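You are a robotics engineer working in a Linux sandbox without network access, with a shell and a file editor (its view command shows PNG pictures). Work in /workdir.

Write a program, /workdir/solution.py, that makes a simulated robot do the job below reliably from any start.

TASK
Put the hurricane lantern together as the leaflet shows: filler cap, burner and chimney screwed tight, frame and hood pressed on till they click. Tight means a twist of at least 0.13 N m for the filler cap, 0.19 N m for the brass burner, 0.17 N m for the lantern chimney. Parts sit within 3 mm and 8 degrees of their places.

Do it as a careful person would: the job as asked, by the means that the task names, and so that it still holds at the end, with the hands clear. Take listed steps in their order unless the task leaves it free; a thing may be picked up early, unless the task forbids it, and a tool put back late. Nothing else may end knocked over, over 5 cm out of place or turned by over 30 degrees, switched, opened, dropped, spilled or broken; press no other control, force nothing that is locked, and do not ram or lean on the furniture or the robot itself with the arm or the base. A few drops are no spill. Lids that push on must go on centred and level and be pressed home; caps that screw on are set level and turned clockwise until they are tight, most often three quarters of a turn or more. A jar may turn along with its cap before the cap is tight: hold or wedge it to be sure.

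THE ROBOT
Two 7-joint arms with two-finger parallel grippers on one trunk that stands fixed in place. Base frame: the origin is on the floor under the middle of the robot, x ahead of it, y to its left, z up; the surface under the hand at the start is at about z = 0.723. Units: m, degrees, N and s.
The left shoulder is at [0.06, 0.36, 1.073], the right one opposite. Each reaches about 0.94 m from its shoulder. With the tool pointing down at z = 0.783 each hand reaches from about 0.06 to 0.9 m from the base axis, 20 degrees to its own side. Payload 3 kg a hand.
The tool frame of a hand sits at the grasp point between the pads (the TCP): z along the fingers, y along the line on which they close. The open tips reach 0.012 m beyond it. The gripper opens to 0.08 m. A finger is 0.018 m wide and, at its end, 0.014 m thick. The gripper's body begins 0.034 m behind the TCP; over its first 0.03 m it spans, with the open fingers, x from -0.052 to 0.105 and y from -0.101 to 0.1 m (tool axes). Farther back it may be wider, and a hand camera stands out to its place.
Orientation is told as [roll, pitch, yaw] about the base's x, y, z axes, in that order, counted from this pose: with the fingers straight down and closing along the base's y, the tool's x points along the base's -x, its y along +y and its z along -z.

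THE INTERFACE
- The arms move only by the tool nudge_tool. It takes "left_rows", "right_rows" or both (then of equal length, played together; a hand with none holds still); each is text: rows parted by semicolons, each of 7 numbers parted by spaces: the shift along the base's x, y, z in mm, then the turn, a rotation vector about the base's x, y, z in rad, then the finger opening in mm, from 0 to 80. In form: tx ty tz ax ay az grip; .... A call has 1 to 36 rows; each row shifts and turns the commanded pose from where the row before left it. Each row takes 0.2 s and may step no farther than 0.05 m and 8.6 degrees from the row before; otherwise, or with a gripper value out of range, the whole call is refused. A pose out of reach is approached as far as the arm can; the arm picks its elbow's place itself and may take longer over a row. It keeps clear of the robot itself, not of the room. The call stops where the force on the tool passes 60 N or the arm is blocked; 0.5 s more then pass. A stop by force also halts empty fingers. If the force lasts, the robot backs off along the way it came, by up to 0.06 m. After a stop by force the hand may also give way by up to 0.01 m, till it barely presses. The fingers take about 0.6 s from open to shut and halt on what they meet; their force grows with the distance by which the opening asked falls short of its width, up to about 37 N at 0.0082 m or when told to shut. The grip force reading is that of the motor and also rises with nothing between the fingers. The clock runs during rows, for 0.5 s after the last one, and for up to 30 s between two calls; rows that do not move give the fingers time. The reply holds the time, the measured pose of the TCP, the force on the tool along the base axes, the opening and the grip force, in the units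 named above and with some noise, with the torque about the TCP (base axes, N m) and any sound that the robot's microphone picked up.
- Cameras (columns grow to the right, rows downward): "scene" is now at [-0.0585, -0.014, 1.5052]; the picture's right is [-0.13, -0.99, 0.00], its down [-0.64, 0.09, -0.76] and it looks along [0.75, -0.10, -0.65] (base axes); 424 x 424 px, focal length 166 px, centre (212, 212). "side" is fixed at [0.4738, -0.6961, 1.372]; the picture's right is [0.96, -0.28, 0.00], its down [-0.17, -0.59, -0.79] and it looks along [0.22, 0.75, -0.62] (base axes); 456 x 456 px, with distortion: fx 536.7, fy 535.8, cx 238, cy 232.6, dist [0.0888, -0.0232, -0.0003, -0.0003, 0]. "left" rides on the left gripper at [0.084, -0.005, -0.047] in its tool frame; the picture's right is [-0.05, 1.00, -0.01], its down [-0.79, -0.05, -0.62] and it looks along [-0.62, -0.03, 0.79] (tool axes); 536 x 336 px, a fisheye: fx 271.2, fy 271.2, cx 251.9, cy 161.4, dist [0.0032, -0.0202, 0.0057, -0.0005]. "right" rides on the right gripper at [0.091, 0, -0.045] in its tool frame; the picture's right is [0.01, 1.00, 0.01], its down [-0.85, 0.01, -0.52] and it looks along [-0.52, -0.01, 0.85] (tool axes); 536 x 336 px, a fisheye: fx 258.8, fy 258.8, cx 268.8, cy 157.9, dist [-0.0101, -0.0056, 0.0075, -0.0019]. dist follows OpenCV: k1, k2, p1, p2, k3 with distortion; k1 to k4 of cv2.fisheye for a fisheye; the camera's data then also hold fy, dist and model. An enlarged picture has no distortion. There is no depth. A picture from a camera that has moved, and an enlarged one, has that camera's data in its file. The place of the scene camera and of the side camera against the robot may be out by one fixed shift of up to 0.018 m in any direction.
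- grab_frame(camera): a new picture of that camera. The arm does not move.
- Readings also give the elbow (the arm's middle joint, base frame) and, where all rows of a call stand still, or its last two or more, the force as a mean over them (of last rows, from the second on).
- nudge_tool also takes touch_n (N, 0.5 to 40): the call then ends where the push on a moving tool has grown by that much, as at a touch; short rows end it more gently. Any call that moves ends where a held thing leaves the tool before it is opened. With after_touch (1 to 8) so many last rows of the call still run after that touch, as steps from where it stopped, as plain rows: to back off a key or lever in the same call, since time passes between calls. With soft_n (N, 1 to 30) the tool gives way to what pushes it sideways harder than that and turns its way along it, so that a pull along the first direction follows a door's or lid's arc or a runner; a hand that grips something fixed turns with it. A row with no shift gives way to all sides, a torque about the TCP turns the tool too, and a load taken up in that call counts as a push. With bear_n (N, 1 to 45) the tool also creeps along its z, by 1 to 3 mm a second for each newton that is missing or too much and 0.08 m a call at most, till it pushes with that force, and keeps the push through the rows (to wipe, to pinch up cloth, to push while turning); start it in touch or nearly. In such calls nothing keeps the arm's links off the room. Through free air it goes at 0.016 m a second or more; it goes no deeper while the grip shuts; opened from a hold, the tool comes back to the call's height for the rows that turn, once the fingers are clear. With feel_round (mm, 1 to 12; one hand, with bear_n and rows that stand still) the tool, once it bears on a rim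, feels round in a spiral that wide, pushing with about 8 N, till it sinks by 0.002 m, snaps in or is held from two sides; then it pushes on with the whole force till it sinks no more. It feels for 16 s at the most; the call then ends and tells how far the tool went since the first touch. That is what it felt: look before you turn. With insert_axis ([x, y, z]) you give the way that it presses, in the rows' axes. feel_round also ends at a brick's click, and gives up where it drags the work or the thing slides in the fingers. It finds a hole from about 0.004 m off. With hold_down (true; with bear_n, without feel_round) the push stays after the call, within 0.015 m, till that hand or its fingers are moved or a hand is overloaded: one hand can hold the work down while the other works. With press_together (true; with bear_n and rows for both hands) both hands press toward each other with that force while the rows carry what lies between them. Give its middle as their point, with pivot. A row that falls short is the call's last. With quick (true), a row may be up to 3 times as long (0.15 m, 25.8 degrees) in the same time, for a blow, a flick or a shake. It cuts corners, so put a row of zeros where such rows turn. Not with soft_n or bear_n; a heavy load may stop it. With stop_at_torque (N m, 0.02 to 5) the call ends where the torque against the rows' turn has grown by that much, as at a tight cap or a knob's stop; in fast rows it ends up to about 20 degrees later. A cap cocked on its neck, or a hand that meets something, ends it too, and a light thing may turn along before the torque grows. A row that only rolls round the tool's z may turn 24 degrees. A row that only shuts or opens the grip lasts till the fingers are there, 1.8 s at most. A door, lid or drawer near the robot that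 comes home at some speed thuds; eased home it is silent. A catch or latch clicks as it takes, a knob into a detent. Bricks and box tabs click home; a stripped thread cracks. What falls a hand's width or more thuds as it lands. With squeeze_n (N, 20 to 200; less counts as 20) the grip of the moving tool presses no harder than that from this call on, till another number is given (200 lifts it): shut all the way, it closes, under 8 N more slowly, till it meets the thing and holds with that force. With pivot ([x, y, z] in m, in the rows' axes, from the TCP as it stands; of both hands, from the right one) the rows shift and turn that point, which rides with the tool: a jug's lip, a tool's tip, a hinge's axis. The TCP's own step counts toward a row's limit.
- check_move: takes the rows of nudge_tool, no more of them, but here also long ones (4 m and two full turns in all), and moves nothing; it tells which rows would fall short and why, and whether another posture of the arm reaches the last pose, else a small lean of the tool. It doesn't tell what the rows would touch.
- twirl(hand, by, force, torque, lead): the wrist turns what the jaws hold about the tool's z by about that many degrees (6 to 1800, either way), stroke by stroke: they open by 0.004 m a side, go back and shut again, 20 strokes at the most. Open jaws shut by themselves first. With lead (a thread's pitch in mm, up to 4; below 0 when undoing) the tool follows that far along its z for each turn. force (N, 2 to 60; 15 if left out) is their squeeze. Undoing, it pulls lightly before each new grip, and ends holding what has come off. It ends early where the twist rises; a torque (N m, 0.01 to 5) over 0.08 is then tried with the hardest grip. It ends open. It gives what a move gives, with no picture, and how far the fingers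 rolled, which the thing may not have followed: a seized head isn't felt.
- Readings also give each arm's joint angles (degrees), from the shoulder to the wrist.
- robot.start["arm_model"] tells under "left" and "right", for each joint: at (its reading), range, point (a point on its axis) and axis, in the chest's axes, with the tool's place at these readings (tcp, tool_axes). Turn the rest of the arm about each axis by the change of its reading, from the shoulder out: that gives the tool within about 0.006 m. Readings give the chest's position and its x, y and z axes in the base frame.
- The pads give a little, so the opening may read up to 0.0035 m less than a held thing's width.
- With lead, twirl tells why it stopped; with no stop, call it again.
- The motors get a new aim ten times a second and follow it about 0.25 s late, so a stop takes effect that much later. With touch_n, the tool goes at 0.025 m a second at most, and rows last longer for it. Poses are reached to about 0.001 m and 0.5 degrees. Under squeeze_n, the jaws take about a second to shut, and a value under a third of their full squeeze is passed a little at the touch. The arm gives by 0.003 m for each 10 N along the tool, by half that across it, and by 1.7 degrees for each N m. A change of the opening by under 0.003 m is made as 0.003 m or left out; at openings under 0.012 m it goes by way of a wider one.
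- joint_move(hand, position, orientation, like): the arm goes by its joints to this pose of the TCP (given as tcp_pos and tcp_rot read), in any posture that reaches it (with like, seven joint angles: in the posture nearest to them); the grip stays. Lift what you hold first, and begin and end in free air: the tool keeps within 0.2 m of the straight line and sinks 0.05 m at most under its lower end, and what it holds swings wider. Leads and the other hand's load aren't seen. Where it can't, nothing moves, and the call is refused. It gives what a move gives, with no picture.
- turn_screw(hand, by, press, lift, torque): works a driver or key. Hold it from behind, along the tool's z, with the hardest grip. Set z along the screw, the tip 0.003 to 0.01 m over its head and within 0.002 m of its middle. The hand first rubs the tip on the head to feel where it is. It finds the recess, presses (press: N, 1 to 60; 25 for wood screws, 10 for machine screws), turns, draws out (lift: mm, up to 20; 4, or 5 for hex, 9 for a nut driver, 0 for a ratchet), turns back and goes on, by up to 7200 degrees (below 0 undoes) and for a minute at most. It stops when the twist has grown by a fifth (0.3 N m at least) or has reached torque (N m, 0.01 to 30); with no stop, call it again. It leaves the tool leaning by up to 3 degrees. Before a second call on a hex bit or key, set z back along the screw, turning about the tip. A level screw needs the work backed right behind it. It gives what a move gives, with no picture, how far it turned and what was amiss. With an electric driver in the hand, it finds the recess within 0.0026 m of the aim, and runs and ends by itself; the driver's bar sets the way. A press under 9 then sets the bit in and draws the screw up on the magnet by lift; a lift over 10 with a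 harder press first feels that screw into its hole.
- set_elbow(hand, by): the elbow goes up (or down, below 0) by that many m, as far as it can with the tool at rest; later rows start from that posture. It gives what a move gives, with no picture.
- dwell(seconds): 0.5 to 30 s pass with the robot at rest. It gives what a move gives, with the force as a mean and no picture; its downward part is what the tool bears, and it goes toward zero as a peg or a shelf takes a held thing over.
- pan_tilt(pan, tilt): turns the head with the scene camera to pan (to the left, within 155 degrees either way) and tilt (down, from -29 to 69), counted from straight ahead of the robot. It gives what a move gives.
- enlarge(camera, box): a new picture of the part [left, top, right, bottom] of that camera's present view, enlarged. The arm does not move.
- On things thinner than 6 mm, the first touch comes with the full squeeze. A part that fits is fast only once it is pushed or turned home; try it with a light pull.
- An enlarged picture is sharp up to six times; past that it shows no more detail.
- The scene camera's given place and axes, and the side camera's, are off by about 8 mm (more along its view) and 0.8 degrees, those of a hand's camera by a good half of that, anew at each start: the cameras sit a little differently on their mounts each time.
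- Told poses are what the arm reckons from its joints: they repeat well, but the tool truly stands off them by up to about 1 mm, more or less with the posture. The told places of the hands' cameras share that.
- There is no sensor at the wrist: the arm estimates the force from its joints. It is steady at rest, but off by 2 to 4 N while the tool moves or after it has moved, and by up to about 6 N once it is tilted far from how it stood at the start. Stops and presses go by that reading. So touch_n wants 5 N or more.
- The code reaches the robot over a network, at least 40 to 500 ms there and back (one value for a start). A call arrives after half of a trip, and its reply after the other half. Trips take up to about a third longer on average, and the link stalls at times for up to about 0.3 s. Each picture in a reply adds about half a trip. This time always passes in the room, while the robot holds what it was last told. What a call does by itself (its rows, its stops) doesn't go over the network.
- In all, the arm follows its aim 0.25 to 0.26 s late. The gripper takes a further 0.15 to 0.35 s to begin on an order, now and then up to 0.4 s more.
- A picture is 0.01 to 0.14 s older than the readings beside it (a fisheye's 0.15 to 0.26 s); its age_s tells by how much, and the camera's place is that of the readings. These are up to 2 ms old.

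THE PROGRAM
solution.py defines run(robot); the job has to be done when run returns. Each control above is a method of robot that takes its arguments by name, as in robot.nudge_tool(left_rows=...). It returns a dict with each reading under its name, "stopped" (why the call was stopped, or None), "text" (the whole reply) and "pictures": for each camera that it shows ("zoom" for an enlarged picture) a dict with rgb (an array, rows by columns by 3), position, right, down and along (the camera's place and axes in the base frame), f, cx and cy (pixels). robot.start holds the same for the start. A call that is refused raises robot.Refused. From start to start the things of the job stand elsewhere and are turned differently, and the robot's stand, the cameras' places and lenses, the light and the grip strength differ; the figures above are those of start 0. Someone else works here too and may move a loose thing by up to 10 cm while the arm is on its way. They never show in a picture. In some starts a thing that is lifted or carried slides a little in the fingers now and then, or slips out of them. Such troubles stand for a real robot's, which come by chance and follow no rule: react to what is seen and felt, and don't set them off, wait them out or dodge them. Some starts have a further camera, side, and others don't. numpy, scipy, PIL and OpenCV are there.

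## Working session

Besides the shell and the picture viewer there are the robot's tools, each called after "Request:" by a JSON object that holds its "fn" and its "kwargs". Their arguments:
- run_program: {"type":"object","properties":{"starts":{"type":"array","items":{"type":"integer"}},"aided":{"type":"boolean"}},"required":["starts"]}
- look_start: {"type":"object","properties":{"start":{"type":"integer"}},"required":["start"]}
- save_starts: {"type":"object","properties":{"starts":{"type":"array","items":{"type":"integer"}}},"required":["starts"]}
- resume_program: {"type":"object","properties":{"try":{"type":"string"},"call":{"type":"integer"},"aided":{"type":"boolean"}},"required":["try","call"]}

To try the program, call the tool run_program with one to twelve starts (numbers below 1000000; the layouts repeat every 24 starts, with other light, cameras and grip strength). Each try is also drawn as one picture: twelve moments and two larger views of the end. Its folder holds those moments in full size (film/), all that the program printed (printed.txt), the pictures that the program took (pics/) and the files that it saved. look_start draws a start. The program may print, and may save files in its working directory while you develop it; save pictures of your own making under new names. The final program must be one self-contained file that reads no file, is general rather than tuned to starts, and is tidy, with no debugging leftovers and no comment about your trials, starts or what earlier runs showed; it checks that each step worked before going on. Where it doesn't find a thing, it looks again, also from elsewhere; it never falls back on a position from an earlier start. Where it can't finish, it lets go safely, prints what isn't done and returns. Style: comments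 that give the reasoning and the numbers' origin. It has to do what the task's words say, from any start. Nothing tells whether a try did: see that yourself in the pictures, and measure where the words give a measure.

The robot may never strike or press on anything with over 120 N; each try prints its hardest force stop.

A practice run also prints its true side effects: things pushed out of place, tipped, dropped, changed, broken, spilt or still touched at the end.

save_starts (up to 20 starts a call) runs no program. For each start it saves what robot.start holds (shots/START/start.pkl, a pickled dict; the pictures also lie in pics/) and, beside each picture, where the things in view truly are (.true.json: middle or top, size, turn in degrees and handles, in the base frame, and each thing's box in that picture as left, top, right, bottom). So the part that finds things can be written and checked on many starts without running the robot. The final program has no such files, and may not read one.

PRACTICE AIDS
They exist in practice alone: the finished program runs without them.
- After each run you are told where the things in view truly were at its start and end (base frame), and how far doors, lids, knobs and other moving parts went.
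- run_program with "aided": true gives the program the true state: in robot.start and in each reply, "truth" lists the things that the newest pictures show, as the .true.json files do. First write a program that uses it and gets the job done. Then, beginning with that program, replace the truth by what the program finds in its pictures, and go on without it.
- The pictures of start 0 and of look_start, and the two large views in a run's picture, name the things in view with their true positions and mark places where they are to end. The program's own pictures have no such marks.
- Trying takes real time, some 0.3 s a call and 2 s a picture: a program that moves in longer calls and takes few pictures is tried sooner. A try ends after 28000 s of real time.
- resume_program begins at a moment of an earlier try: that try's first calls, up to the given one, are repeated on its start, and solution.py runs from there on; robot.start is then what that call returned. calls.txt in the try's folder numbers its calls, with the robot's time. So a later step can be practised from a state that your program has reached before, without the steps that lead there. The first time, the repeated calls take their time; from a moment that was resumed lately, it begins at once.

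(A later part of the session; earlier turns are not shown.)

```bash
cd /workdir && cat src/c_parts.py src/d_vision.py
```

```text
# --------------------------------------------------------------------------------------
# The lantern's parts, measured in close-ups of a lantern whose tank is 118 mm across.
# All parts of one lantern share one scale, which is measured on the tank.
# --------------------------------------------------------------------------------------

SOCKET_X = 48.9  # the frame's two sockets lie on the tank's x axis,
FILLER_Y = -41.2  # the filler neck on its y axis
BOARD_THICKNESS = 6.5
TIP = 12.0  # the fingertips reach so far beyond the TCP


def frame_leg(side):
    path = [(SOCKET_X, 14.5), (SOCKET_X, 23.1), (55.5, 38.2), (55.5, 84.1), (45.0, 103.0), (30.0, 103.4)]
    pin = Lathe("blue", [(0, 0, 0), (3.5, 0, 1), (4.3, 1.2, 0), (4.3, 14.5, 0)], Pose(side * SOCKET_X * X))
    return [pin] + tube("blue", 4.7, [(side * x, 0, z) for x, z in path])


SHAPES = {
    "tank": Shape([
        Lathe("blue", [(0, 0, 0), (59.6, 0, 1), (59.6, 2, 0), (57.4, 6, 0), (57.4, 28.9, 0), (58.9, 29.7, 1),
                       (57.0, 31.9, 1), (0, 31.9, 0)]),
        Lathe("brass", [(9.7, 31.9, 1), (9.7, 43.9, 1), (6.7, 43.9, 1), (6.7, 31.9, 0)]),
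        Lathe("brass", [(6.3, 31.9, 1), (6.3, 39.5, 0), (5.5, 40.7, 0), (4.6, 40.7, 1), (0, 40.7, 0)],
              Pose(FILLER_Y * Y)),
        *(Lathe("blue", [(7.7, 31.9, 1), (7.7, 45.8, 1), (4.9, 45.6, 1), (4.9, 31.9, 0)], Pose(side * SOCKET_X * X))
          for side in (1, -1))], is_round=False),
    "cap": Shape([Lathe("brass", [(0, 0, 0), (10.9, 0, 1), (10.9, 11.4, 0), (9.8, 14.1, 1), (0, 14.1, 0)])]),
    "burner": Shape([Lathe("brass", [(0, 0, 0), (16.5, 0, 1), (16.4, 17.8, 1), (7.4, 18.3, 1), (7.4, 30.0, 1),
                                     (4.3, 29.7, 1), (4.3, 15, 0)])]),
    "wick": Shape([
        Lathe("steel", [(0, 0, 0), (3.0, 0, 0), (3.7, 2, 0), (3.7, 35.2, 0)]),
        Lathe("brass", [(3.7, 35.2, 0), (6.4, 35.2, 1), (6.4, 45.9, 1), (3.4, 45.9, 1)]),
        Lathe("dark", [(3.4, 45.9, 0), (3.4, 50.0, 0), (2.3, 51.6, 0), (0, 51.6, 0)])]),
    "cone": Shape([Lathe("steel", [(0, 0, 0), (23.9, 0, 1), (23.9, 24.6, 1), (19.7, 24.6, 1), (19.7, 31.8, 0),
                                   (17.7, 40.8, 0), (11.0, 48.6, 1), (8.5, 48.6, 1)]),
                   Lathe("dark", [(8.5, 48.6, 0), (0, 48.6, 0)])]),
    "plate": Shape([Lathe("blue", [(20.3, 0, 1), (41.4, 0, 1), (41.4, 8.6, 1), (39.6, 8.6, 1), (39.6, 2.4, 1),
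                                   (25.0, 2.4, 1), (25.0, 8.6, 1), (23.1, 8.6, 1), (23.1, 2.4, 1), (20.3, 2.4, 1),
                                   (20.3, 0, 0)])]),
    "globe": Shape([Lathe("clear", [(28.7, 0, 1), (28.7, 6.5, 0), (32.3, 15.0, 0), (33.9, 21.7, 0), (34.7, 28.0, 0),
                                    (33.0, 40.8, 0), (24.7, 64.0, 0), (24.7, 72.4, 1), (22.2, 72.4, 1)])]),
    "guard": Shape([ring("steel", 36.6, 38.7, 0, 2.2), ring("steel", 36.6, 38.7, 45.3, 47.5)]),
    "frame": Shape([
        Lathe("blue", [(26.0, 95.6, 1), (29.3, 95.6, 1), (29.3, 108.8, 1), (18.1, 108.8, 0)]),
        Lathe("brass", [(18.1, 108.8, 1), (18.1, 116.3, 1), (15.0, 116.3, 1), (15.0, 103.8, 0)]),
        *frame_leg(1), *frame_leg(-1)], is_round=False),
    "chimney": Shape([Lathe("blue", [(0, 0, 0), (23.3, 0, 1), (23.3, 21.9, 0), (22.2, 24.6, 1), (6.6, 24.7, 1)]),
                      Lathe("steel", [(6.6, 24.7, 0), (6.6, 30.6, 0), (5.6, 32.2, 1), (0, 32.2, 0)])]),
    "hood": Shape([Lathe("blue", [(0, 0, 0), (27.7, 0, 1), (27.7, 3.8, 1), (10.1, 14.3, 0), (4.7, 14.3, 1)]),
                   Lathe("brass", [(4.7, 14.3, 0), (4.7, 21.0, 0), (9.5, 21.0, 1), (9.5, 26.7, 0), (7.4, 28.7, 0),
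                                   (0, 28.7, 0)])]),
}


class Part(Thing):
    """A part and how it is handled.
    heights: of its foot over the tank's foot as it meets its mate, as far as the hand can lower
             it, and at home
    grip:    how far down the pads may come over its foot, how wide it is there, and how far that
             is from its axis (the plate and the guard are wider than the jaws open)
    twist:   what the task calls tight (N m); turn_grip is the grip for that
    """

    def __init__(self, name, scale, heights, grip, twist=0.0, turn_grip=None, clicks=False):
        super().__init__(SHAPES[name].scaled(scale))
        self.name, self.twist, self.clicks = name, twist, clicks
        self.entry, self.lowered, home = scale * np.array(heights)
        self.seat = Pose([0, scale * FILLER_Y * (name == "cap"), home])
        self.grip, self.width, self.off_axis = scale * np.array(grip)
        self.turn_grip, self.turn_width = scale * np.array(turn_grip or grip[:2])
        self.opening = self.width + (10 if name == "plate" else 15)  # the plate's hole leaves no more room
        self.squeeze = 20 if name == "globe" else 200  # the gentlest grip for glass
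        # The share of its edges that shows in a good picture: less of glass and of thin wire.
        self.clarity = {"globe": 0.35, "guard": 0.5, "plate": 0.55}.get(name, 0.65)
        # The ways to grasp it. The plate's rims are too low for fingers that lean.
        self.azimuths = np.array([90, 270]) if name == "frame" else np.arange(0, 360, 15)
        self.leans = (0,) if name == "plate" else (0, 10, 20, 30, 40, 50, 60, 72, 85, -15, -30, -45)
        self.handled = False  # it has been in the hand
        self.mistaken = []  # where something else was taken for it

    def grasp(self, azimuth, lean):
        """The tool's pose in the part's own axes. The more the fingers lean, the nearer the pads'
        low corner comes to the line of contact, so that the pads still cover it."""
        R = tool_axes(azimuth, lean)
        ahead = about(Z, azimuth) @ X * (1 if lean >= 0 else -1)
        corner = self.grip * Z + ahead * np.interp(abs(lean), [0, 20, 45, 90], [-9, -3, 0, 4.5])
        return Pose(corner - R @ [9 if lean >= 0 else -9, -self.off_axis, TIP], R)


def make_parts(scale):
    """In the leaflet's order."""
    return [
        Part("tank", scale, (0, 0, 0), (33.9, 19.4, 0)),
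        Part("cap", scale, (40.7, 35.5, 32.0), (5.0, 21.8, 0), twist=0.13),
        Part("burner", scale, (43.9, 38.2, 32.4), (19.8, 14.8, 0), twist=0.19, turn_grip=(6.0, 33.0)),
        Part("wick", scale, (62.4, 27.2, 27.2), (37.2, 12.8, 0)),
        Part("cone", scale, (79.0, 32.0, 32.0), (16.0, 47.8, 0)),
        Part("plate", scale, (80.6, 76.5, 56.6), (6.3, 18.3, 32.2)),
        Part("globe", scale, (65.2, 59.3, 59.3), (65.0, 49.4, 0)),
        Part("guard", scale, (131.7, 93.0, 59.3), (41.0, 3.3, 37.7)),
        Part("frame", scale, (45.8, 33.3, 32.0), (110.0, 36.2, 0), clicks=True),
        Part("chimney", scale, (148.3, 145.5, 141.0), (12.0, 46.6, 0), twist=0.17),
        Part("hood", scale, (173.2, 167.2, 165.8), (18.0, 19.0, 0), clicks=True),
    ]


def make_board(scale):
    """The felt board's wooden rim, and the stands that are fixed on it."""
    corners = np.array([(1, 1, 0), (1, -1, 0), (-1, -1, 0), (-1, 1, 0), (1, 1, 0)])
    lines = [corners[k:k + 2] * half for k in range(4) for half in ((138, 333, 0), (132, 327, 0))]
    stands = [ring("wood", 1, radius, 0, height, Pose([x, y, 0]))
              for x, y, radius, height in ((-80, 257, 7, 37), (-78, -160, 9, 16), (-78, -258, 9, 16), (49, 267, 27, 14))]
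    return Shape([Lines(scale * np.array(lines))], is_round=False), Shape(stands).scaled(scale)
# --------------------------------------------------------------------------------------
# Pictures, and the fit of a shape to the edges in them.
# --------------------------------------------------------------------------------------

DIRECTIONS = 8  # the coarse search sorts edges into so many directions
# A fit's steps: how far (mm) an edge of the picture may lie from the shape's and still pull at it.
NARROW = (2.0, 1.2, 0.7, 0.4, 0.25)
WIDE = (4.0, 3.0, *NARROW)
FIXED = 1e-4  # the spread of something that a fit is not to change
COLOURS = ("blue", "brass", "plain")


def ramp(value, low, high):
    return np.clip((value - low) / (high - low), 0, 1)


def chroma(rgb):
    """How much bluer than red, and than green, whatever the brightness."""
    level = np.log(rgb.astype(np.float32) + 15)
    return level[..., 2:] - level[..., :2]


def edge_strength(across, whole, grain):
    """From 0 to 1, for a slope that stands out of the grain and lies mostly across a line."""
    clear = across ** 2 / (across ** 2 + (2.5 * grain) ** 2)
    bold = 0.6 + 0.4 * across / (across + 0.05)
    return clear * bold * np.square(np.square(np.square(across / (whole + 1e-6))))


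class Mount:
    """A camera's own errors: the shift (mm) and turn (mrad) against its told place, and its tint."""

    def __init__(self):
        self.error = np.zeros(6)
        self.tint = np.zeros(2)

    def correct(self, told):
        return told @ Pose(self.error[:3], rot(self.error[3:] / 1000))


class View:
    """An enlarged picture, which is a plain pinhole view. The blockers stand in its way."""

    def __init__(self, picture, mount, blockers=()):
        self.rgb, self.mount, self.blockers = picture["rgb"], mount, blockers
        self.told = camera_pose(picture)
        self.f = picture["f"]
        self.centre = np.array([picture["cx"], picture["cy"]]) - 0.5
        # In the logarithm an edge is as strong in the hand's shadow as in the light.
        level = cv2.GaussianBlur(np.log(self.rgb.astype(np.float32) + 25), (0, 0), 1.0)
        self.slope_x = cv2.Sobel(level, -1, 1, 0, scale=1 / 8)
        self.slope_y = cv2.Sobel(level, -1, 0, 1, scale=1 / 8)
        self.grain = max(0.002, float(np.median(np.sqrt((self.slope_x ** 2 + self.slope_y ** 2).sum(2)))))
        self.clue_maps = {}

    @property
    def camera(self):
        return self.mount.correct(self.told)

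    def project(self, points):
        q = self.camera.local(points)
        return self.centre + self.f * q[..., :2] / np.maximum(q[..., 2:], 1.0)

    def zoom(self, point):
        """Pixels to a mm at this point."""
        return self.f / max(self.camera.local(point)[2], 30.0)

    def shows(self, points):
        """Which points are inside the picture and not behind a blocker."""
        uv = self.project(points)
        seen = ((uv > 3) & (uv < np.array(self.rgb.shape[1::-1]) - 4)).all(-1)
        eye = self.camera.p
        for blocker in self.blockers if seen.any() else ():
            seen[seen] = ~blocker.hides(points[seen], eye)
        return seen

    def past(self, *blockers):
        """The same view, with more things in its way."""
        view = copy.copy(self)
        view.blockers = [*self.blockers, *blockers]
        return view

    def erase(self, thing):
        """Wipes out the edges of a thing that has been found, so that they are not taken for another's."""
        mask = np.zeros(self.rgb.shape[:2], np.uint8)
        for body in thing.shape.bodies:
            outline = cv2.convexHull(np.int32(self.project(thing.pose(body.surface(4.0)))))
            cv2.fillConvexPoly(mask, outline, 1)
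        mask = cv2.dilate(mask, np.ones((7, 7))) > 0
        self.slope_x[mask] = self.slope_y[mask] = 0
        for maps in self.clue_maps.values():
            maps[:, mask[::2, ::2]] = maps[:, mask[::2, ::2]] > 0

    def edges_across(self, uv, normals, reach):
        """Offsets (px) and strengths of the edges that cross each normal squarely."""
        steps = np.arange(-reach - 1, reach + 2, dtype=np.float32)
        at = (uv[:, None] + steps[:, None] * normals[:, None]).astype(np.float32)
        sx = cv2.remap(self.slope_x, at, None, cv2.INTER_LINEAR)
        sy = cv2.remap(self.slope_y, at, None, cv2.INTER_LINEAR)
        nx, ny = normals.astype(np.float32).T[:, :, None, None]
        across = np.sqrt(((sx * nx + sy * ny) ** 2).sum(2))
        whole = np.sqrt((sx ** 2 + sy ** 2).sum(2))[:, 1:-1]
        low, mid, high = across[:, :-2], across[:, 1:-1], across[:, 2:]
        peak = (mid >= low) & (mid > high)
        offsets = steps[1:-1] + peak * 0.5 * (high - low) / np.maximum(2 * mid - low - high, 1e-9)
        return offsets, peak * edge_strength(mid, whole, self.grain)

    def colours(self, rgb):
        """How well pixels agree with each of COLOURS. Against the table, the enamel's blue
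        stands 0.25 to 0.6 over its green and the brass's 0.2 to 0.9 under it, unless it glares."""
        over_red, over_green = np.moveaxis(chroma(rgb) - self.mount.tint, -1, 0)
        blue = ramp(over_green, 0.1, 0.25) * ramp(over_red, 0.2, 0.45)
        brass = np.maximum(ramp(-over_green, 0.12, 0.35), ramp(rgb[..., :2].min(-1).astype(float), 215, 245))
        return [blue, brass, ramp(np.hypot(over_red, over_green), 0.5, 0.25)]

    def clues(self, slack):
        """Half-size maps of each edge direction and each colour within slack (px) of a pixel.
        They hold 0 where the picture tells nothing, else 1 to 255."""
        size = 2 * max(1, round(slack / 2)) + 1
        if size not in self.clue_maps:
            rgb, sx, sy = (cv2.resize(layer, None, fx=0.5, fy=0.5, interpolation=cv2.INTER_AREA)
                           for layer in (self.rgb, self.slope_x, self.slope_y))
            xx, xy, yy = (sx * sx).sum(2), (sx * sy).sum(2), (sy * sy).sum(2)
            disc = cv2.getStructuringElement(cv2.MORPH_ELLIPSE, (size, size))
            layers = []
            for turn in np.pi * np.arange(DIRECTIONS, dtype=np.float32) / DIRECTIONS:
                across = np.sqrt(abs(xx * np.sin(turn) ** 2 - xy * np.sin(2 * turn) + yy * np.cos(turn) ** 2))
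                near = cv2.dilate(edge_strength(across, np.sqrt(xx + yy), self.grain), disc)
                layers.append(near - 0.7 * cv2.blur(near, (7 * size, 7 * size)))  # in clutter anything matches
            layers += [cv2.dilate(layer, disc) for layer in self.colours(rgb)]
            v, u = 8 * np.indices(xx[::4, ::4].shape) + 3.5
            rays = np.dstack([u - self.centre[0], v - self.centre[1], np.full(u.shape, self.f)])
            told = cv2.resize(np.uint8(self.shows(self.camera(300 * unit(rays)))), xx.shape[::-1])
            told[[0, -1]] = told[:, [0, -1]] = 0
            self.clue_maps[size] = ((1 + 254 * np.clip(layers, 0, 1)) * told).astype(np.uint8)
        return self.clue_maps[size]

    def tally(self, spots, offsets, layers, slack):
        """With a pattern of clues set on each spot: how many are borne out, and how many in view."""
        maps = self.clues(slack * self.zoom(spots.mean(0)))
        camera = self.camera
        q, t = camera.local(spots).astype(np.float32), (offsets @ camera.R).astype(np.float32)
        factor = np.float32(self.f / 2) / np.maximum(q[:, 2:] + t[:, 2], 1)
        u, v = (np.clip((q[:, k, None] + t[:, k]) * factor + np.float32(self.centre[k] / 2 + 0.25),
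                        0, maps.shape[2 - k] - 1).astype(np.int32) for k in (0, 1))
        found = maps.take((np.int32(layers) * maps.shape[1] + v) * maps.shape[2] + u)
        return np.array([found.sum(1) / 255, np.count_nonzero(found, 1)])

    def tally_edges(self, shape, spots, R, slack):
        pose = Pose(spots.mean(0), R)
        points, tangents = shape.edges(pose.local(self.camera.p), shape.extent / 7)
        du, dv = (self.project(pose(points + tangents)) - self.project(pose(points))).T
        return self.tally(spots, points @ R.T, np.rint(np.arctan2(dv, du) / np.pi * DIRECTIONS) % DIRECTIONS, slack)


def camera_pose(picture):
    axes = np.c_[picture["right"], picture["down"], picture["along"]]
    return Pose(1000 * np.asarray(picture["position"]), rot(rotvec(axes)))


class Match:
    """The edge points of a shape in one view, with the picture's edges near each."""

    def __init__(self, view, shape, pose, scale, reach):
        self.view = view
        points, tangents = shape.edges(pose.local(view.camera.p) / scale, max(0.7, shape.extent / 35))
        world = pose(scale * points)
        uv = view.project(world)
        run = view.project(world + tangents @ pose.R.T) - uv
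        self.zoom = view.zoom(pose(scale * shape.middle))
        keep = view.shows(world) & (np.linalg.norm(run, axis=1) > 0.2 * self.zoom)
        self.points, self.uv = points[keep], uv[keep]
        self.normals = unit(run[keep, ::-1] * [1, -1])
        if keep.any():
            self.offsets, self.strengths = view.edges_across(self.uv, self.normals, int(reach * self.zoom) + 3)

    def misses(self, pose, scale, blur):
        """For each point: how far off its likely edge it is (px), and how sure that edge is."""
        now = ((self.view.project(pose(scale * self.points)) - self.uv) * self.normals).sum(1)
        miss = now[:, None] - self.offsets
        weight = self.strengths * np.exp(-0.5 * (miss / max(blur * self.zoom, 0.8)) ** 2)
        total = weight.sum(1) + 1e-9
        return (weight * miss).sum(1) / total, total / (total + 0.15), weight.max(1)


class Fit:
    """A shape's pose, with the share of its edges that the pictures bear out."""

    def __init__(self, pose, scale, support):
        self.pose, self.scale, self.support = pose, scale, support


def fit(shape, views, guess, blurs=NARROW, shift=10.0, tilt=10.0,
        scale_spread=FIXED ** 2, mount=None, anchors=()):
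    """Pulls the shape's edges onto those of the pictures, ever more choosily (blurs, in mm).
    shift, tilt and scale_spread tell how far the first guess may be off. With a mount, that
    camera's seat is solved for too, helped by anchors: (view, shape, known pose)."""
    pose, scale = guess, 1.0
    # The mount's spreads are the stated ones for a hand camera: 4 to 5 mm and 0.45 degrees.
    spread = np.r_[np.ones(3) * shift, np.radians([tilt, tilt, FIXED if shape.is_round else 20.0]),
                   scale_spread, np.array([3, 3, 5, 8, 8, 8]) * (1.0 if mount else FIXED)]
    for blur in blurs:
        matches = [Match(view, shape, pose, scale, 2.5 * blur) for view in views]
        matches = [match for match in matches if len(match.points)]
        if not matches:
            return Fit(pose, scale, 0.0)
        fixed = [(Match(*anchor, 1.0, 2.5 * blur), anchor[2], 1.0) for anchor in anchors]
        for _ in range(5):
            middle = pose(scale * shape.middle)
            drift = np.r_[middle - guess(shape.middle), rotvec(guess.R.T @ pose.R),
                          scale - 1, mount.error if mount else np.zeros(6)]
            normal, right = np.diag(spread ** -2.0), -drift / spread ** 2
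            for match, place, size in [(match, pose, scale) for match in matches] + fixed:
                view, camera = match.view, match.view.camera
                miss, weight, _ = match.misses(place, size, blur)
                arm = match.points - shape.middle
                q = camera.local(place(size * match.points))
                by_q = view.f / q[:, 2:] * np.c_[match.normals, -(match.normals * q[:, :2]).sum(1) / q[:, 2]]
                by_world = by_q @ camera.R.T * (place is pose)
                by_own = by_world @ pose.R
                by_mount = np.c_[-by_q, np.cross(by_q, q) / 1000] * (view.mount is mount)
                slopes = np.c_[by_world, scale * np.cross(arm, by_own), (arm * by_own).sum(1), by_mount]
                # Neighbouring points err together, so each counts as good to 2 blurs + 0.5 mm only.
                weight = weight / ((2 * blur + 0.5) * match.zoom) ** 2
                normal += slopes.T @ (slopes * weight[:, None])
                right -= slopes.T @ (weight * miss)
            step = 1.5 * np.linalg.solve(normal, right)  # soft matches understate the miss
            scale += step[6]
            R = pose.R @ rot(step[3:6])
            pose = Pose(middle + step[:3] - R @ (scale * shape.middle), R)
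            if mount:
                mount.error = mount.error + step[7:]
    support = np.concatenate([match.misses(pose, scale, max(blur, 0.4))[2] for match in matches]).mean()
    return Fit(pose, scale, float(support))


def likeliest(shape, views, guesses, blur=1.5):
    """The guess with the most edge points near edges of the pictures, beyond the 0.3 that chance gives."""
    def evidence(pose):
        matches = [Match(view, shape, pose, 1.0, 2 * blur) for view in views]
        return sum((match.misses(pose, 1.0, blur)[2] - 0.3).sum() for match in matches if len(match.points))
    return max(guesses, key=evidence)


def orientations(shape, tilts):
    """All ways round at these tilts, with steps of about 12 mm at the shape's ends."""
    turns = []
    for tilt in tilts:
        sweep = shape.extent * (abs(np.sin(np.radians(tilt))) if shape.is_round else 1)
        count = int(np.clip(2 * np.pi * sweep / 12, 8, 30)) if sweep > 1 else 1
        turns += [about(Z, 360 * k / count) @ about(X, tilt) for k in range(count)]
    return turns


def grid(xs, ys, zs):
    return np.stack(np.meshgrid(xs, ys, zs, indexing="ij"), -1).reshape(-1, 3).astype(float)


def search(shape, views, floor, turns, slack=2.5, count=6):
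    """Rests the shape on every point of the floor, in every turn, and returns the likeliest poses.
    Its outline is worked out once for each patch of 90 mm, and only where its colour shows."""
    layer = DIRECTIONS + COLOURS.index(shape.colour)
    patches = np.unique(floor[:, :2] // 90 @ [1, 1000], return_inverse=True)[1]
    found = []
    for patch in range(patches.max() + 1):
        ground = floor[patches == patch]
        probes = ground[::23, None] + shape.swatch
        seeing = [view for view in views if view.shows(probes).mean() > 0.1]
        if sum(view.tally(ground, shape.swatch, layer, slack)[0].max() for view in seeing) < 3:
            continue
        for R in turns:
            spots = ground + shape.rest(R)
            hits, tried = sum(view.tally(spots, shape.swatch @ R.T, layer, slack) for view in seeing)
            colour = hits / (tried + 1)
            spots, colour = spots[colour > 0.55], colour[colour > 0.55]
            if len(spots):
                hits, tried = sum(view.tally_edges(shape, spots, R, slack) for view in seeing)
                score = colour * hits / (tried + 30)  # a few edge points prove little
                found.append((score.max(), Pose(spots[score.argmax()], R)))
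    best = []
    for _, pose in sorted(found, key=lambda entry: -entry[0]):
        rivals = sum(np.linalg.norm(other(shape.middle) - pose(shape.middle)) < shape.extent for other in best)
        if rivals < min(3, len(turns)) and len(best) < count:
            best.append(pose)
    return best
```

```bash
cd /workdir && cat src/e_arms.py src/f_bench.py
```

```text
# --------------------------------------------------------------------------------------
# The arms: their reach, their bulk, their moves and their cameras.
# --------------------------------------------------------------------------------------

class Trouble(Exception):
    """A step did not go as planned."""


class Box:
    def __init__(self, pose, low, high):
        self.pose, self.low, self.high = pose, np.minimum(low, high), np.maximum(low, high)

    def hides(self, points, eye, margin=1.5):
        p = self.pose.local(points)
        ray = self.pose.local(eye) - p + 1e-9
        a, b = (self.low - margin - p) / ray, (self.high + margin - p) / ray
        return np.maximum(np.minimum(a, b).max(-1), 0) < np.minimum(np.maximum(a, b).min(-1), 1)


# Corners in tool axes, from the data sheet and from pictures that one hand took of the other.
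# A finger's y counts from its pad's face.
FINGER = [((-9, 0, -8), (9, 14.5, 12)), ((-10, 5, -17), (10, 21, -8)), ((-10.5, 7, -36), (10.5, 26, -17))]
PALM = [((-21, -102, -105), (21, 102, -34)), ((-53, -18, -90), (0, 18, -45)),
        ((-46, -46, -270), (46, 46, -100)), ((-75, 0, -155), (0, 75, -105))]
CAMERA = [((72, -22, -92), (116, 22, -47)), ((20, -8, -105), (80, 8, -65))]
FULL_STRETCH = 717.0  # shoulder to wrist; the links add up to 719


def finger_corners(opening):
    return [[(x, side * (y + opening / 2), z) for x, y, z in corners] for corners in FINGER for side in (1, -1)]


def hand_points(opening):
    """Points all over the hand, closer on the fingers."""
    points = []
    for boxes, spacing in ((finger_corners(opening), 4), (PALM + CAMERA, 12)):
        for low, high in boxes:
            block = grid(*(np.linspace(a, b, 2 + int(abs(b - a) / spacing)) for a, b in zip(low, high)))
            points.append(block[((block == low) | (block == high)).any(1)])
    return np.vstack(points)


def finger_outline(opening):
    """The straight edges of the fingers that their own hand's camera sees, measured in its pictures."""
    lines = opening / 2 * Y + np.array([
        [(8.8, 9.7, -4.9), (8.8, 9.6, 10.35)], [(8.8, 1.5, 10.35), (8.8, 14.5, 10.35)],
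        [(8.8, 8.7, -4.9), (-8.8, 8.7, -5.1)], [(-8.8, 1.5, -5.1), (-8.8, 8.7, -5.1)],
        [(8.8, 1.5, -4.9), (8.8, 8.7, -4.9)], [(-8.8, 7.8, -5.1), (-10, 16.9, -21)],
        [(8.8, 14.5, 10.35), (8.8, 14.7, -4.9)], [(8.8, 15.8, -4.9), (10.4, 26.75, -24)]])
    return Shape([Lines(lines), Lines(lines * [1, -1, 1])])


class Link:
    """The line to the robot, with its newest readings and the clicks heard so far."""

    def __init__(self, robot):
        self.robot, self.readings, self.clicks = robot, robot.start, 0

    def call(self, name, **arguments):
        try:
            reply = getattr(self.robot, name)(**arguments)
        except self.robot.Refused as refusal:
            raise Trouble(f"{name} was refused: {refusal}")
        if "left_tcp_pos" in reply:
            self.readings = reply
        self.clicks += bool(re.search("heard:.*(snap|click)", reply["text"]))
        return reply


class Arm:
    def __init__(self, link, name):
        self.link, self.name = link, name
        self.side = 1 if name == "left" else -1
        self.opening = 80.0
        start = link.robot.start
        chest = Pose(1000 * np.array(start["chest position"]), np.array(start["chest axes"]).T)
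        model = start["arm_model"][name]
        self.zero = np.radians(model["at"])
        self.low, self.high = np.radians(model["range"]).T
        self.pivots = chest(1000 * np.array(model["point"]))
        self.axes = unit(np.array(model["axis"])) @ chest.R.T
        self.zero_tool = chest @ Pose(1000 * np.array(model["tcp"]), np.array(model["tool_axes"]).T)
        self.shoulder = self.pivots[0]
        picture = start["pictures"][name]
        self.lens = picture["f"], np.array([picture["cx"], picture["cy"]]), picture["rgb"].shape[1::-1]
        self.camera_seat = self.pose.inverse() @ camera_pose(picture)
        self.mount = Mount()
        self.aim = self.pose  # rows count from this commanded pose; the tool hunts round it by 0.5 mm

    # ---- readings

    def read(self, what):
        return np.array(self.link.readings[f"{self.name}_{what}"], float)

    @property
    def pose(self):
        turn = Rotation.from_euler("xyz", self.read("tcp_rot"), degrees=True).as_matrix()
        return Pose(1000 * self.read("tcp_pos"), turn @ DOWN)

    @property
    def width(self):
        return 1000 * float(self.read("gripper_width"))

    @property
    def force(self):
        return self.read("wrist_force")

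    def bearing(self, point):
        return heading(point - self.shoulder)

    def distance(self, points):
        return np.linalg.norm((points - self.shoulder)[..., :2], axis=-1)

    # ---- reach

    def chain(self, joints):
        """Tool pose and joint axes for many postures at once."""
        R, p = np.eye(3)[None].repeat(len(joints), 0), np.zeros((len(joints), 3))
        axes, pivots = [], []
        for axis, pivot, turn in zip(self.axes, self.pivots, (joints - self.zero).T):
            axes.append(R @ axis)
            pivots.append(R @ pivot + p)
            R = R @ rot(turn[:, None] * axis)
            p = pivots[-1] - R @ pivot
        return R @ self.zero_tool.p + p, R @ self.zero_tool.R, np.stack(axes, 1), np.stack(pivots, 1)

    def solve(self, poses):
        """Postures for tool poses, and the slack of each: how many mm the arm could still stretch,
        less if a joint is near its stop (1 mm a degree). Below 0 the pose is out of reach."""
        p, R = np.array([pose.p for pose in poses]), np.array([pose.R for pose in poses])
        usual = np.radians([0, 35, 0, 95, 0, 50, 0])  # elbow up, hand down over the table
        joints = usual[None].repeat(len(p), 0)
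        joints[:, 0] = np.arctan2(*(p - self.shoulder)[:, 1::-1].T) * self.axes[0, 2]
        _, now, axes, _ = self.chain(joints)
        own = now.transpose(0, 2, 1) @ R
        roll = np.arctan2(own[:, 1, 0] - own[:, 0, 1], own[:, 0, 0] + own[:, 1, 1])
        middle = (self.low[6] + self.high[6]) / 2
        roll *= np.sign((axes[:, 6] * now[:, :, 2]).sum(1))
        joints[:, 6] = middle + np.radians(wrap(np.degrees(roll - middle)))
        for _ in range(25):
            at, now, axes, pivots = self.chain(joints)
            miss = np.c_[(p - at) / 300, rotvec(R @ now.transpose(0, 2, 1))]
            slopes = np.concatenate([np.cross(axes, at[:, None] - pivots) / 300, axes], 2)
            normal = slopes.transpose(0, 2, 1) @ slopes + 0.002 * np.eye(6)
            step = (slopes @ np.linalg.solve(normal, miss[..., None]))[..., 0]
            joints = joints + step / np.maximum(1, np.abs(step).max(1, keepdims=True) / 0.4)
            joints[:, 3] = np.maximum(joints[:, 3], np.radians(30))  # the arm is straight at 27
        stretch = FULL_STRETCH - np.linalg.norm(pivots[:, 4] + p - at - self.shoulder, axis=1)
        stops = np.degrees(np.minimum(joints - self.low, self.high - joints).min(1)) - 4
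        slack = np.minimum(stretch, stops)
        return joints, np.where(np.linalg.norm(miss, axis=1) < 0.01, slack, np.minimum(slack, -1))

    def bulk(self, poses, joints, points):
        """Where the points that ride with the tool are at each pose, and the underside of the
        wrist, a ball of 65 mm."""
        riding = np.array([pose(points) for pose in poses], np.float32)
        ball = 65 * unit(grid(range(-2, 3), range(-2, 3), (-2, -1)))
        return np.concatenate([riding, self.chain(joints)[3][:, 4, None] + ball], 1, dtype=np.float32)

    # ---- moves

    def move(self, *poses, step=5.0, turn=8.0, jaws=None, **options):
        """Goes through the poses with at most step mm and turn degrees a row, comes to rest, and then
        sets the jaws. Tells whether one of the stops that were asked for ended the move."""
        rows, first = [], self.aim
        for pose in poses:
            distance, angle = self.aim.gap(pose)
            count = max(1, int(np.ceil(max(distance / step, angle / turn))))
            rows += [(*(pose.p - self.aim.p) / count, *rotvec(pose.R @ self.aim.R.T) / count, self.opening)] * count
            self.aim = pose
        rows += [(0, 0, 0, 0, 0, 0, self.opening)] * (2 if poses else 0)
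        if jaws is not None:
            self.opening = min(jaws, 80.0)
            rows.append((0, 0, 0, 0, 0, 0, self.opening))
        last, self.aim = self.aim, first
        for start in range(0, len(rows), 36):
            text = ";".join(" ".join(f"{value:.5f}" for value in row) for row in rows[start:start + 36])
            reply = self.link.call("nudge_tool", **{f"{self.name}_rows": text}, **options)
            stopped = reply["stopped"] or "out of reach" in reply["text"] and "it is out of reach"
            if stopped:
                self.aim = self.pose
                if "row's line" in reply["text"]:  # a touch leaves the commanded pose on its line
                    way = last.p - first.p
                    self.aim = first.toward(last, (self.pose.p - first.p) @ way / (way @ way))
                if "asked" in stopped and options.keys() & {"touch_n", "stop_at_torque"}:
                    return True
                raise Trouble(stopped)
        self.aim = last
        return False

    def shift(self, by, **options):
        return self.move(self.aim.moved(by), **options)

    def roll(self, angle, turn, **options):
        """About the fingers' axis; clockwise, seen from the wrist, for an angle above 0."""
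        return self.move(self.aim @ Pose(R=about(Z, angle)), turn=turn, **options)

    def ease(self, **options):
        """Takes all load off the tool."""
        self.move(self.pose, **options)

    def press(self, push, unloaded, rounds=4):
        """Bears down with this push (N) and with none sideways; unloaded is the force reading in free air.
        Far out, the arm gives by 0.55 mm a newton and, as it does, strays outward by 0.3 of that."""
        outward = unit((self.pose.p - self.shoulder) * [1, 1, 0])
        for _ in range(rounds):
            force = self.force - unloaded
            if abs(push - force[2]) < 4 and np.hypot(*force[:2]) < 4:
                break
            self.shift(0.55 * (force[2] - push) * (Z + 0.3 * outward) + 0.15 * force * [1, 1, 0])

    # ---- pictures

    def look(self, point, radius, at_fingers=False):
        """An enlarged picture of as much of the ball round a point as the camera has in view."""
        q = self.mount.correct(self.pose @ self.camera_seat).local(point)
        f, centre, size = self.lens
        half = np.clip(f * np.arcsin(min(1, radius / np.linalg.norm(q))), size[0] / 12, size[1] / 2)
        middle = centre + f * np.arctan2(np.hypot(q[0], q[1]), q[2]) * unit(q[:2])
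        middle = np.clip(middle, half, np.array(size) - half)
        box = [int(value) for value in (*(middle - half), *(middle + half))]
        picture = self.link.call("enlarge", camera=self.name, box=box)["pictures"]["zoom"]
        blockers = [] if at_fingers else finger_corners(self.width) + PALM[:1]
        return View(picture, self.mount, [Box(self.pose, *corners) for corners in blockers])
# --------------------------------------------------------------------------------------
# The bench: what stands where, and how a hand gets about over it.
# --------------------------------------------------------------------------------------

TABLE_Z = 723.0  # as the task tells it, good to 10 mm; the tank's foot then tells it better
# Where the cameras go to look the table over (x, y, height over it), and where to if that was not enough.
SURVEYS = [[(560, 390, 397), (560, 180, 397), (560, -230, 397), (560, -30, 397)],
           [(610, 500, 380), (590, 290, 380), (560, 80, 380), (610, -340, 380), (590, -130, 380)]]
ANY_TURN = range(0, 360, 6)


class Relief:
    """The height of everything on the table, in cells of 2 mm: tight, and with room to spare."""
    XS, YS = np.arange(200, 1150, 2), np.arange(-800, 900, 2)

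    def __init__(self, board, things, clear=None):
        cells = grid(self.XS, self.YS, [0]).reshape(len(self.XS), -1, 3)
        along, across, _ = np.moveaxis(board.pose.local(cells), -1, 0)
        half = board.shape.cloud.max(0)
        behind, beside = along - half[0], abs(across) - half[1]
        ground = board.pose.p[2] - BOARD_THICKNESS * ((abs(along) > half[0]) | (beside > 0))
        tops = np.zeros(ground.shape, np.float32)
        for thing in things:
            np.maximum.at(tops, self.cell(thing.cloud), thing.cloud[:, 2])
        # What stands round the board is not charted. Whatever is beside it is taken for 65 mm
        # high, and behind it the leaflet for leaning back; but none of it stands where a part does.
        uncharted = np.maximum(65 * (beside > 20), np.clip(2.2 * (behind - 25), 0, 260))
        if clear is not None:
            uncharted *= np.linalg.norm((cells - clear.middle)[..., :2], axis=-1) > clear.shape.radius + 20
        disc = cv2.getStructuringElement(cv2.MORPH_ELLIPSE, (13, 13))
        self.tight = np.maximum(ground, cv2.dilate(tops, np.ones((3, 3))))
        self.roomy = np.maximum(ground + uncharted, cv2.dilate(tops, disc) + 6)

    def cell(self, points):
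        return tuple(np.clip((points[..., k] - axis[0] + 1) // 2, 0, len(axis) - 1).astype(np.int16)
                     for k, axis in enumerate((self.XS, self.YS)))

    def depths(self, points):
        """How deep points lie under the tight relief, and under the roomy one."""
        cell = self.cell(points)
        return self.tight[cell] - points[..., 2], self.roomy[cell] - points[..., 2]

    def costs(self, arm, poses, opening):
        """How bad each tool pose is: about 1 for being a little cramped, endless out of reach."""
        joints, slack = arm.solve(poses)
        costs = np.full(len(poses), np.inf)
        good = np.flatnonzero(slack > 4)
        if len(good):
            tight, roomy = self.depths(arm.bulk([poses[k] for k in good], joints[good], hand_points(opening)))
            costs[good] = (25 * np.clip(tight.max(1), 0, 30) + np.clip(roomy, 0, 8).sum(1) / 100
                           + 3 * ramp(slack[good], 25, 4) ** 2)
        return costs


class Bench:
    def __init__(self, robot):
        self.link = Link(robot)
        self.arms = [Arm(self.link, "left"), Arm(self.link, "right")]
        self.arm = self.arms[0]  # the one at work; the other is parked
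        self.lantern = make_parts(1.0)[0]  # the tank, and all that has been put on it
        self.loose = []  # the parts that are still to go on
        self.board = self.stands = None
        self.load = self.hold = None  # the part in the hand, and its pose in the tool's axes
        self.measured_by = None  # the arm that measured the lantern's pose last

    # ---- getting about

    def standing(self, but=None):
        things = [self.lantern, self.stands, *self.loose]
        return [thing for thing in things if thing and thing.pose and thing not in (but, self.load)]

    def relief(self, but=None):
        board = self.board or Thing(make_board(2.0)[0], Pose([650, 0, TABLE_Z + 15]))
        return Relief(board, self.standing(but), but)

    def travel(self, goal, arm=None):
        """Up as far as need be, across and down. The tool turns as it would if the joints went
        straight from one posture to the other, which keeps the wrist off its stops."""
        arm = arm or self.arm
        start = arm.pose
        first, last = arm.solve([start, goal])[0]
        count = 2 + int(max(start.gap(goal)[0] / 25, np.degrees(abs(last - first)[4:].max()) / 7))
        shares = np.linspace(0, 1, count)
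        joints = first + shares[:, None] * (last - first)
        path = [Pose(start.toward(goal, share).p, R) for share, R in zip(shares, arm.chain(joints)[1])]
        points = np.vstack([hand_points(opening) for opening in np.linspace(arm.width, arm.opening, 3)])
        if self.load:
            points = np.vstack([points, self.hold(self.load.shape.cloud)])
        depths = self.relief().depths(arm.bulk(path, arm.solve(path)[0], points))[1].max(1)
        cruise = max([pose.p[2] + depth + 10 for pose, depth in zip(path, depths) if depth > -10], default=0)
        path = [pose.moved(max(0, cruise - pose.p[2]) * Z) for pose in path]
        arm.move(*path, goal, step=26 if self.load else 40)
        arm.aim = arm.aim.toward(arm.pose, 0.25)  # in free air, errors of this reckoning fade

    def park(self, arm):
        """Beside the table, out of the other arm's way."""
        pose = Pose([450, 420 * arm.side, TABLE_Z + 290], tool_axes(0))
        if arm.pose.gap(pose)[0] > 20:
            self.travel(pose, arm)

    def use(self, arm):
        for other in self.arms:
            if other is not arm:
                self.park(other)
        self.arm = arm

    def nearer_arm(self, point):
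        return min(self.arms, key=lambda arm: arm.distance(point))

    # ---- close looks

    def look_from(self, thing, turn, distance=190):
        """A picture of a thing from one side (turn) of the arm's bearing: as steep and as near as
        the arm's reach and the things in the way allow."""
        arm, middle, radius = self.arm, thing.middle, thing.shape.extent + 12
        poses, wishes = [], []
        for more, lean, aside in itertools.product((0, 40, 90, 150), (0, 10, 20, 30, 40), (0, -15, 15, 40)):
            R = tool_axes(arm.bearing(middle) + turn + aside * np.sign(turn), lean)
            ray = R @ about(Y, -28) @ Z  # midway between the picture's upper edge and the fingertips
            poses.append(Pose(middle - (max(distance, 2.5 * radius) + more) * ray - R @ arm.camera_seat.p, R))
            wishes.append(more / 50 + abs(lean - 5) / 15 + abs(aside) / 15)
        sights = np.linspace(middle, [pose(arm.camera_seat.p) for pose in poses], 60)
        blocked = (self.relief(thing).depths(sights)[0] > 0).any(0)
        costs = self.relief().costs(arm, poses, arm.opening) + wishes + 6 * blocked
        if not np.isfinite(costs.min()):
            raise Trouble("it is too far away to look at")
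        self.travel(poses[costs.argmin()])
        return arm.look(middle, radius)

    def look_round(self, thing):
        self.arm.opening = 80
        return [self.look_from(thing, turn) for turn in (-25, 25)]

    def locate(self, part):
        """Measures a loose part from two sides."""
        views = [view.past(*self.standing(part)) for view in self.look_round(part)]
        found = fit(part.shape, views, part.pose, blurs=WIDE)
        upright = found.pose.tilt < 3
        if upright:
            found = fit(part.shape, views, Pose(found.pose.p, swing(found.pose.axis, Z) @ found.pose.R), tilt=FIXED)
        if found.support < 0.6 * part.clarity:
            part.mistaken.append(part.pose)
            raise Trouble("it is not where it was seen")
        part.pose = found.pose
        if part.shape.is_round:  # with its x axis level, one of its grasps is level too
            part.pose.R = np.eye(3) if upright else about(Z, heading(found.pose.axis) + 90) @ about(X, found.pose.tilt)

    def measure_lantern(self, newest=None):
        """Measures the lantern from two sides, with the part that has just been put on it in view."""
        lantern = self.lantern
        added = [Thing(newest.shape, lantern.pose @ newest.seat)] if newest else []
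        whole = Thing(lantern.shape.joined(newest.shape, newest.seat), lantern.pose) if newest else lantern
        views = self.look_round(whole)
        self.follow_lantern([view.past(*added) for view in views], ANY_TURN)
        self.measured_by = self.arm
        return views

    def follow_lantern(self, views, turns=(), **options):
        found = self.fit_lantern(views, turns, **options)
        if found.support < 0.25:
            raise Trouble("the lantern is not where it was seen")
        self.lantern.pose = found.pose

    def fit_lantern(self, views, turns, **options):
        """If it may have turned by one of these angles: first its axis, then which way round it stands."""
        shape, guess = self.lantern.shape, self.lantern.pose
        if turns:
            axis = fit(shape.core(), views, guess, blurs=(6, 4, 2.5, 1.5), tilt=FIXED, **options).pose
            guess = likeliest(shape, views, [axis @ Pose(R=about(Z, turn)) for turn in turns], blur=2)
        return fit(shape, views, guess, blurs=WIDE, tilt=FIXED, **options)

    def calibrate(self, arm, first):
        """Finds how a hand's camera truly sits, from its own fingers and from the tank, far and near.
        The first hand also measures the tank's size, which is returned."""
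        self.use(arm)
        views, fingers = [], []
        for turn, distance, arm.opening in ((0, 330, 10), (-35, 190, 40), (35, 190, 80)):
            views.append(self.look_from(self.lantern, turn, distance))
            view = arm.look(arm.pose(-8 * Z), arm.width / 2 + 34, at_fingers=True)
            fingers.append((view, finger_outline(arm.width), arm.pose))
        steps = np.arange(-13, 14)
        shifts = grid(steps, steps, 1.3 * steps)
        hits, tried = sum(view.tally_edges(shape, pose.p - shifts @ view.told.R.T, pose.R, 0.6)
                          for view, shape, pose in fingers)
        arm.mount.error = np.r_[shifts[np.argmax(hits / (tried + 60))], 0, 0, 0]
        freedom = {"scale_spread": 0.03} if first else {"shift": 0.3}
        guess = self.fit_lantern(views, ANY_TURN, **freedom).pose if first else self.lantern.pose
        found = fit(self.lantern.shape, views, guess, blurs=(2, 1.2, 1.2, 0.7, 0.7, 0.4, 0.25, 0.25), tilt=FIXED,
                    mount=arm.mount, anchors=fingers, **freedom)
        if found.support < 0.4:
            raise Trouble("what looked like the tank is something else")
        self.lantern.pose, self.measured_by = found.pose, arm
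        return found.scale

    # ---- looking the table over

    def scan(self, viewpoints):
        """Four enlarged pictures from each viewpoint, with the fingers leaned back out of the way."""
        views, R = [], tool_axes(0, -8)
        for x, y, height in viewpoints:
            eye = np.array([x, y, TABLE_Z + height])
            self.use(self.nearer_arm(eye))
            self.arm.opening = 80
            self.travel(Pose(eye - R @ self.arm.camera_seat.p, R))
            views += [self.arm.look(spot, 140) for spot in grid((x + 70, x + 265), (y - 110, y + 110), [TABLE_Z])]
        for arm in self.arms:
            arm.mount.tint = np.median([chroma(view.rgb[::8, ::8]) for view in views if view.mount is arm.mount], (0, 1, 2))
        return views

    def floor(self, step, lift=0.0):
        """Points all over the table, short of the leaflet, whose drawings look like parts."""
        level = self.board.pose.p[2] if self.board else TABLE_Z + BOARD_THICKNESS
        points = grid(np.arange(495, 990, step), np.arange(-540, 720, step), [level - BOARD_THICKNESS / 2 + lift])
        if self.board:
            return points[self.board.pose.local(points)[:, 0] < self.board.shape.cloud[:, 0].max() + 30]
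        return points

    def find_lantern(self, views):
        core = self.lantern.shape.core()
        poses = search(core, views, self.floor(4), [np.eye(3)], slack=4 if self.board else 7, count=1)
        if not poses:
            raise Trouble("the tank is nowhere to be seen")
        self.lantern.pose = poses[0]

    def set_up(self, viewpoints):
        """Finds the tank, checks both cameras on it, and then finds the board and the parts."""
        views = self.scan(viewpoints)
        self.lantern = make_parts(1.0)[0]
        self.find_lantern(views)
        near, far = sorted(self.arms, key=lambda arm: arm.distance(self.lantern.middle))
        scale, pose = self.calibrate(near, first=True), self.lantern.pose
        self.lantern, *self.loose = make_parts(scale)
        self.lantern.pose = pose
        self.calibrate(far, first=False)
        for view in views:
            view.clue_maps.clear()

        rim, stands = make_board(scale)
        floor = pose.p + grid(np.arange(-130, 100, 5), np.arange(-200, 200, 5), [0])
        poses = search(rim, views, floor, [about(Z, turn) for turn in np.arange(-15, 16, 1.5)], slack=4, count=1)
        found = fit(rim, views, poses[0], blurs=(3, 2, 1), shift=(10, 10, FIXED), tilt=FIXED) if poses else None
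        if not found or found.support < 0.3:
            raise Trouble("the felt board is nowhere to be seen")
        self.board, self.stands = Thing(rim, found.pose), Thing(stands, found.pose)
        self.find_parts(views)

    def survey(self, viewpoints):
        """Looks the table over again, after something has been moved or dropped."""
        views = self.scan(viewpoints)
        self.find_lantern(views)
        self.follow_lantern(showing(views, self.lantern.middle), ANY_TURN)
        self.measured_by = None
        self.find_parts([view.past(self.lantern) for view in views])

    def find_parts(self, views):
        """The big, plainly seen parts come first, so that their knobs are not taken for small parts.
        A merit is about 0.9 for the true part and under 0.5 for a chance likeness."""
        for view in views:
            view.erase(self.lantern)
            view.erase(Thing(Shape(self.stands.shape.bodies[:3]), self.stands.pose))  # the empty ones
        for part in sorted(self.loose, key=lambda part: (part.name == "globe", -part.shape.extent)):
            pose, merit = None, 0.35
            for likelihood, guesses in self.guesses(part, views):
                for guess in guesses:
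                    seeing = showing(views, guess(part.shape.middle))
                    found = fit(part.shape, seeing, guess, blurs=(3, 2, 1.2, 0.7, 0.5), shift=(10, 10, 2))
                    doubts = sum(found.pose.gap(wrong)[0] < 10 for wrong in part.mistaken)
                    doubts += angle_between(found.pose.axis, guess.axis) / 20
                    worth = likelihood * found.support / part.clarity * 0.7 ** doubts
                    if worth > merit:
                        pose, merit = found.pose, worth
                if merit > 0.55:
                    break
            part.pose = pose
            for view in views if pose else ():
                view.erase(part)

    def guesses(self, part, views):
        """Poses to try, the likelier ones first. The frame mostly lies on its side and the plate on
        its stand. Else a part stands, unless it leans on something or has fallen."""
        if part.pose:
            yield 1.0, [part.pose]
        usual = ((75,), 0) if part.name == "frame" else ((0,), 14 * (part.name == "plate"))
        step = 4 if part.name == "frame" else 2.5
        for tilts, lift in dict.fromkeys([usual, ((0,), 0), ((20, 50, 80, 105, 180), 0)]):
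            poses = search(part.shape, views, self.floor(step, lift), orientations(part.shape, tilts), step)
            yield 1.0 if len(tilts) == 1 else 0.85, poses


def showing(views, point):
    return [view for view in views if view.shows(point[None])[0]]
```

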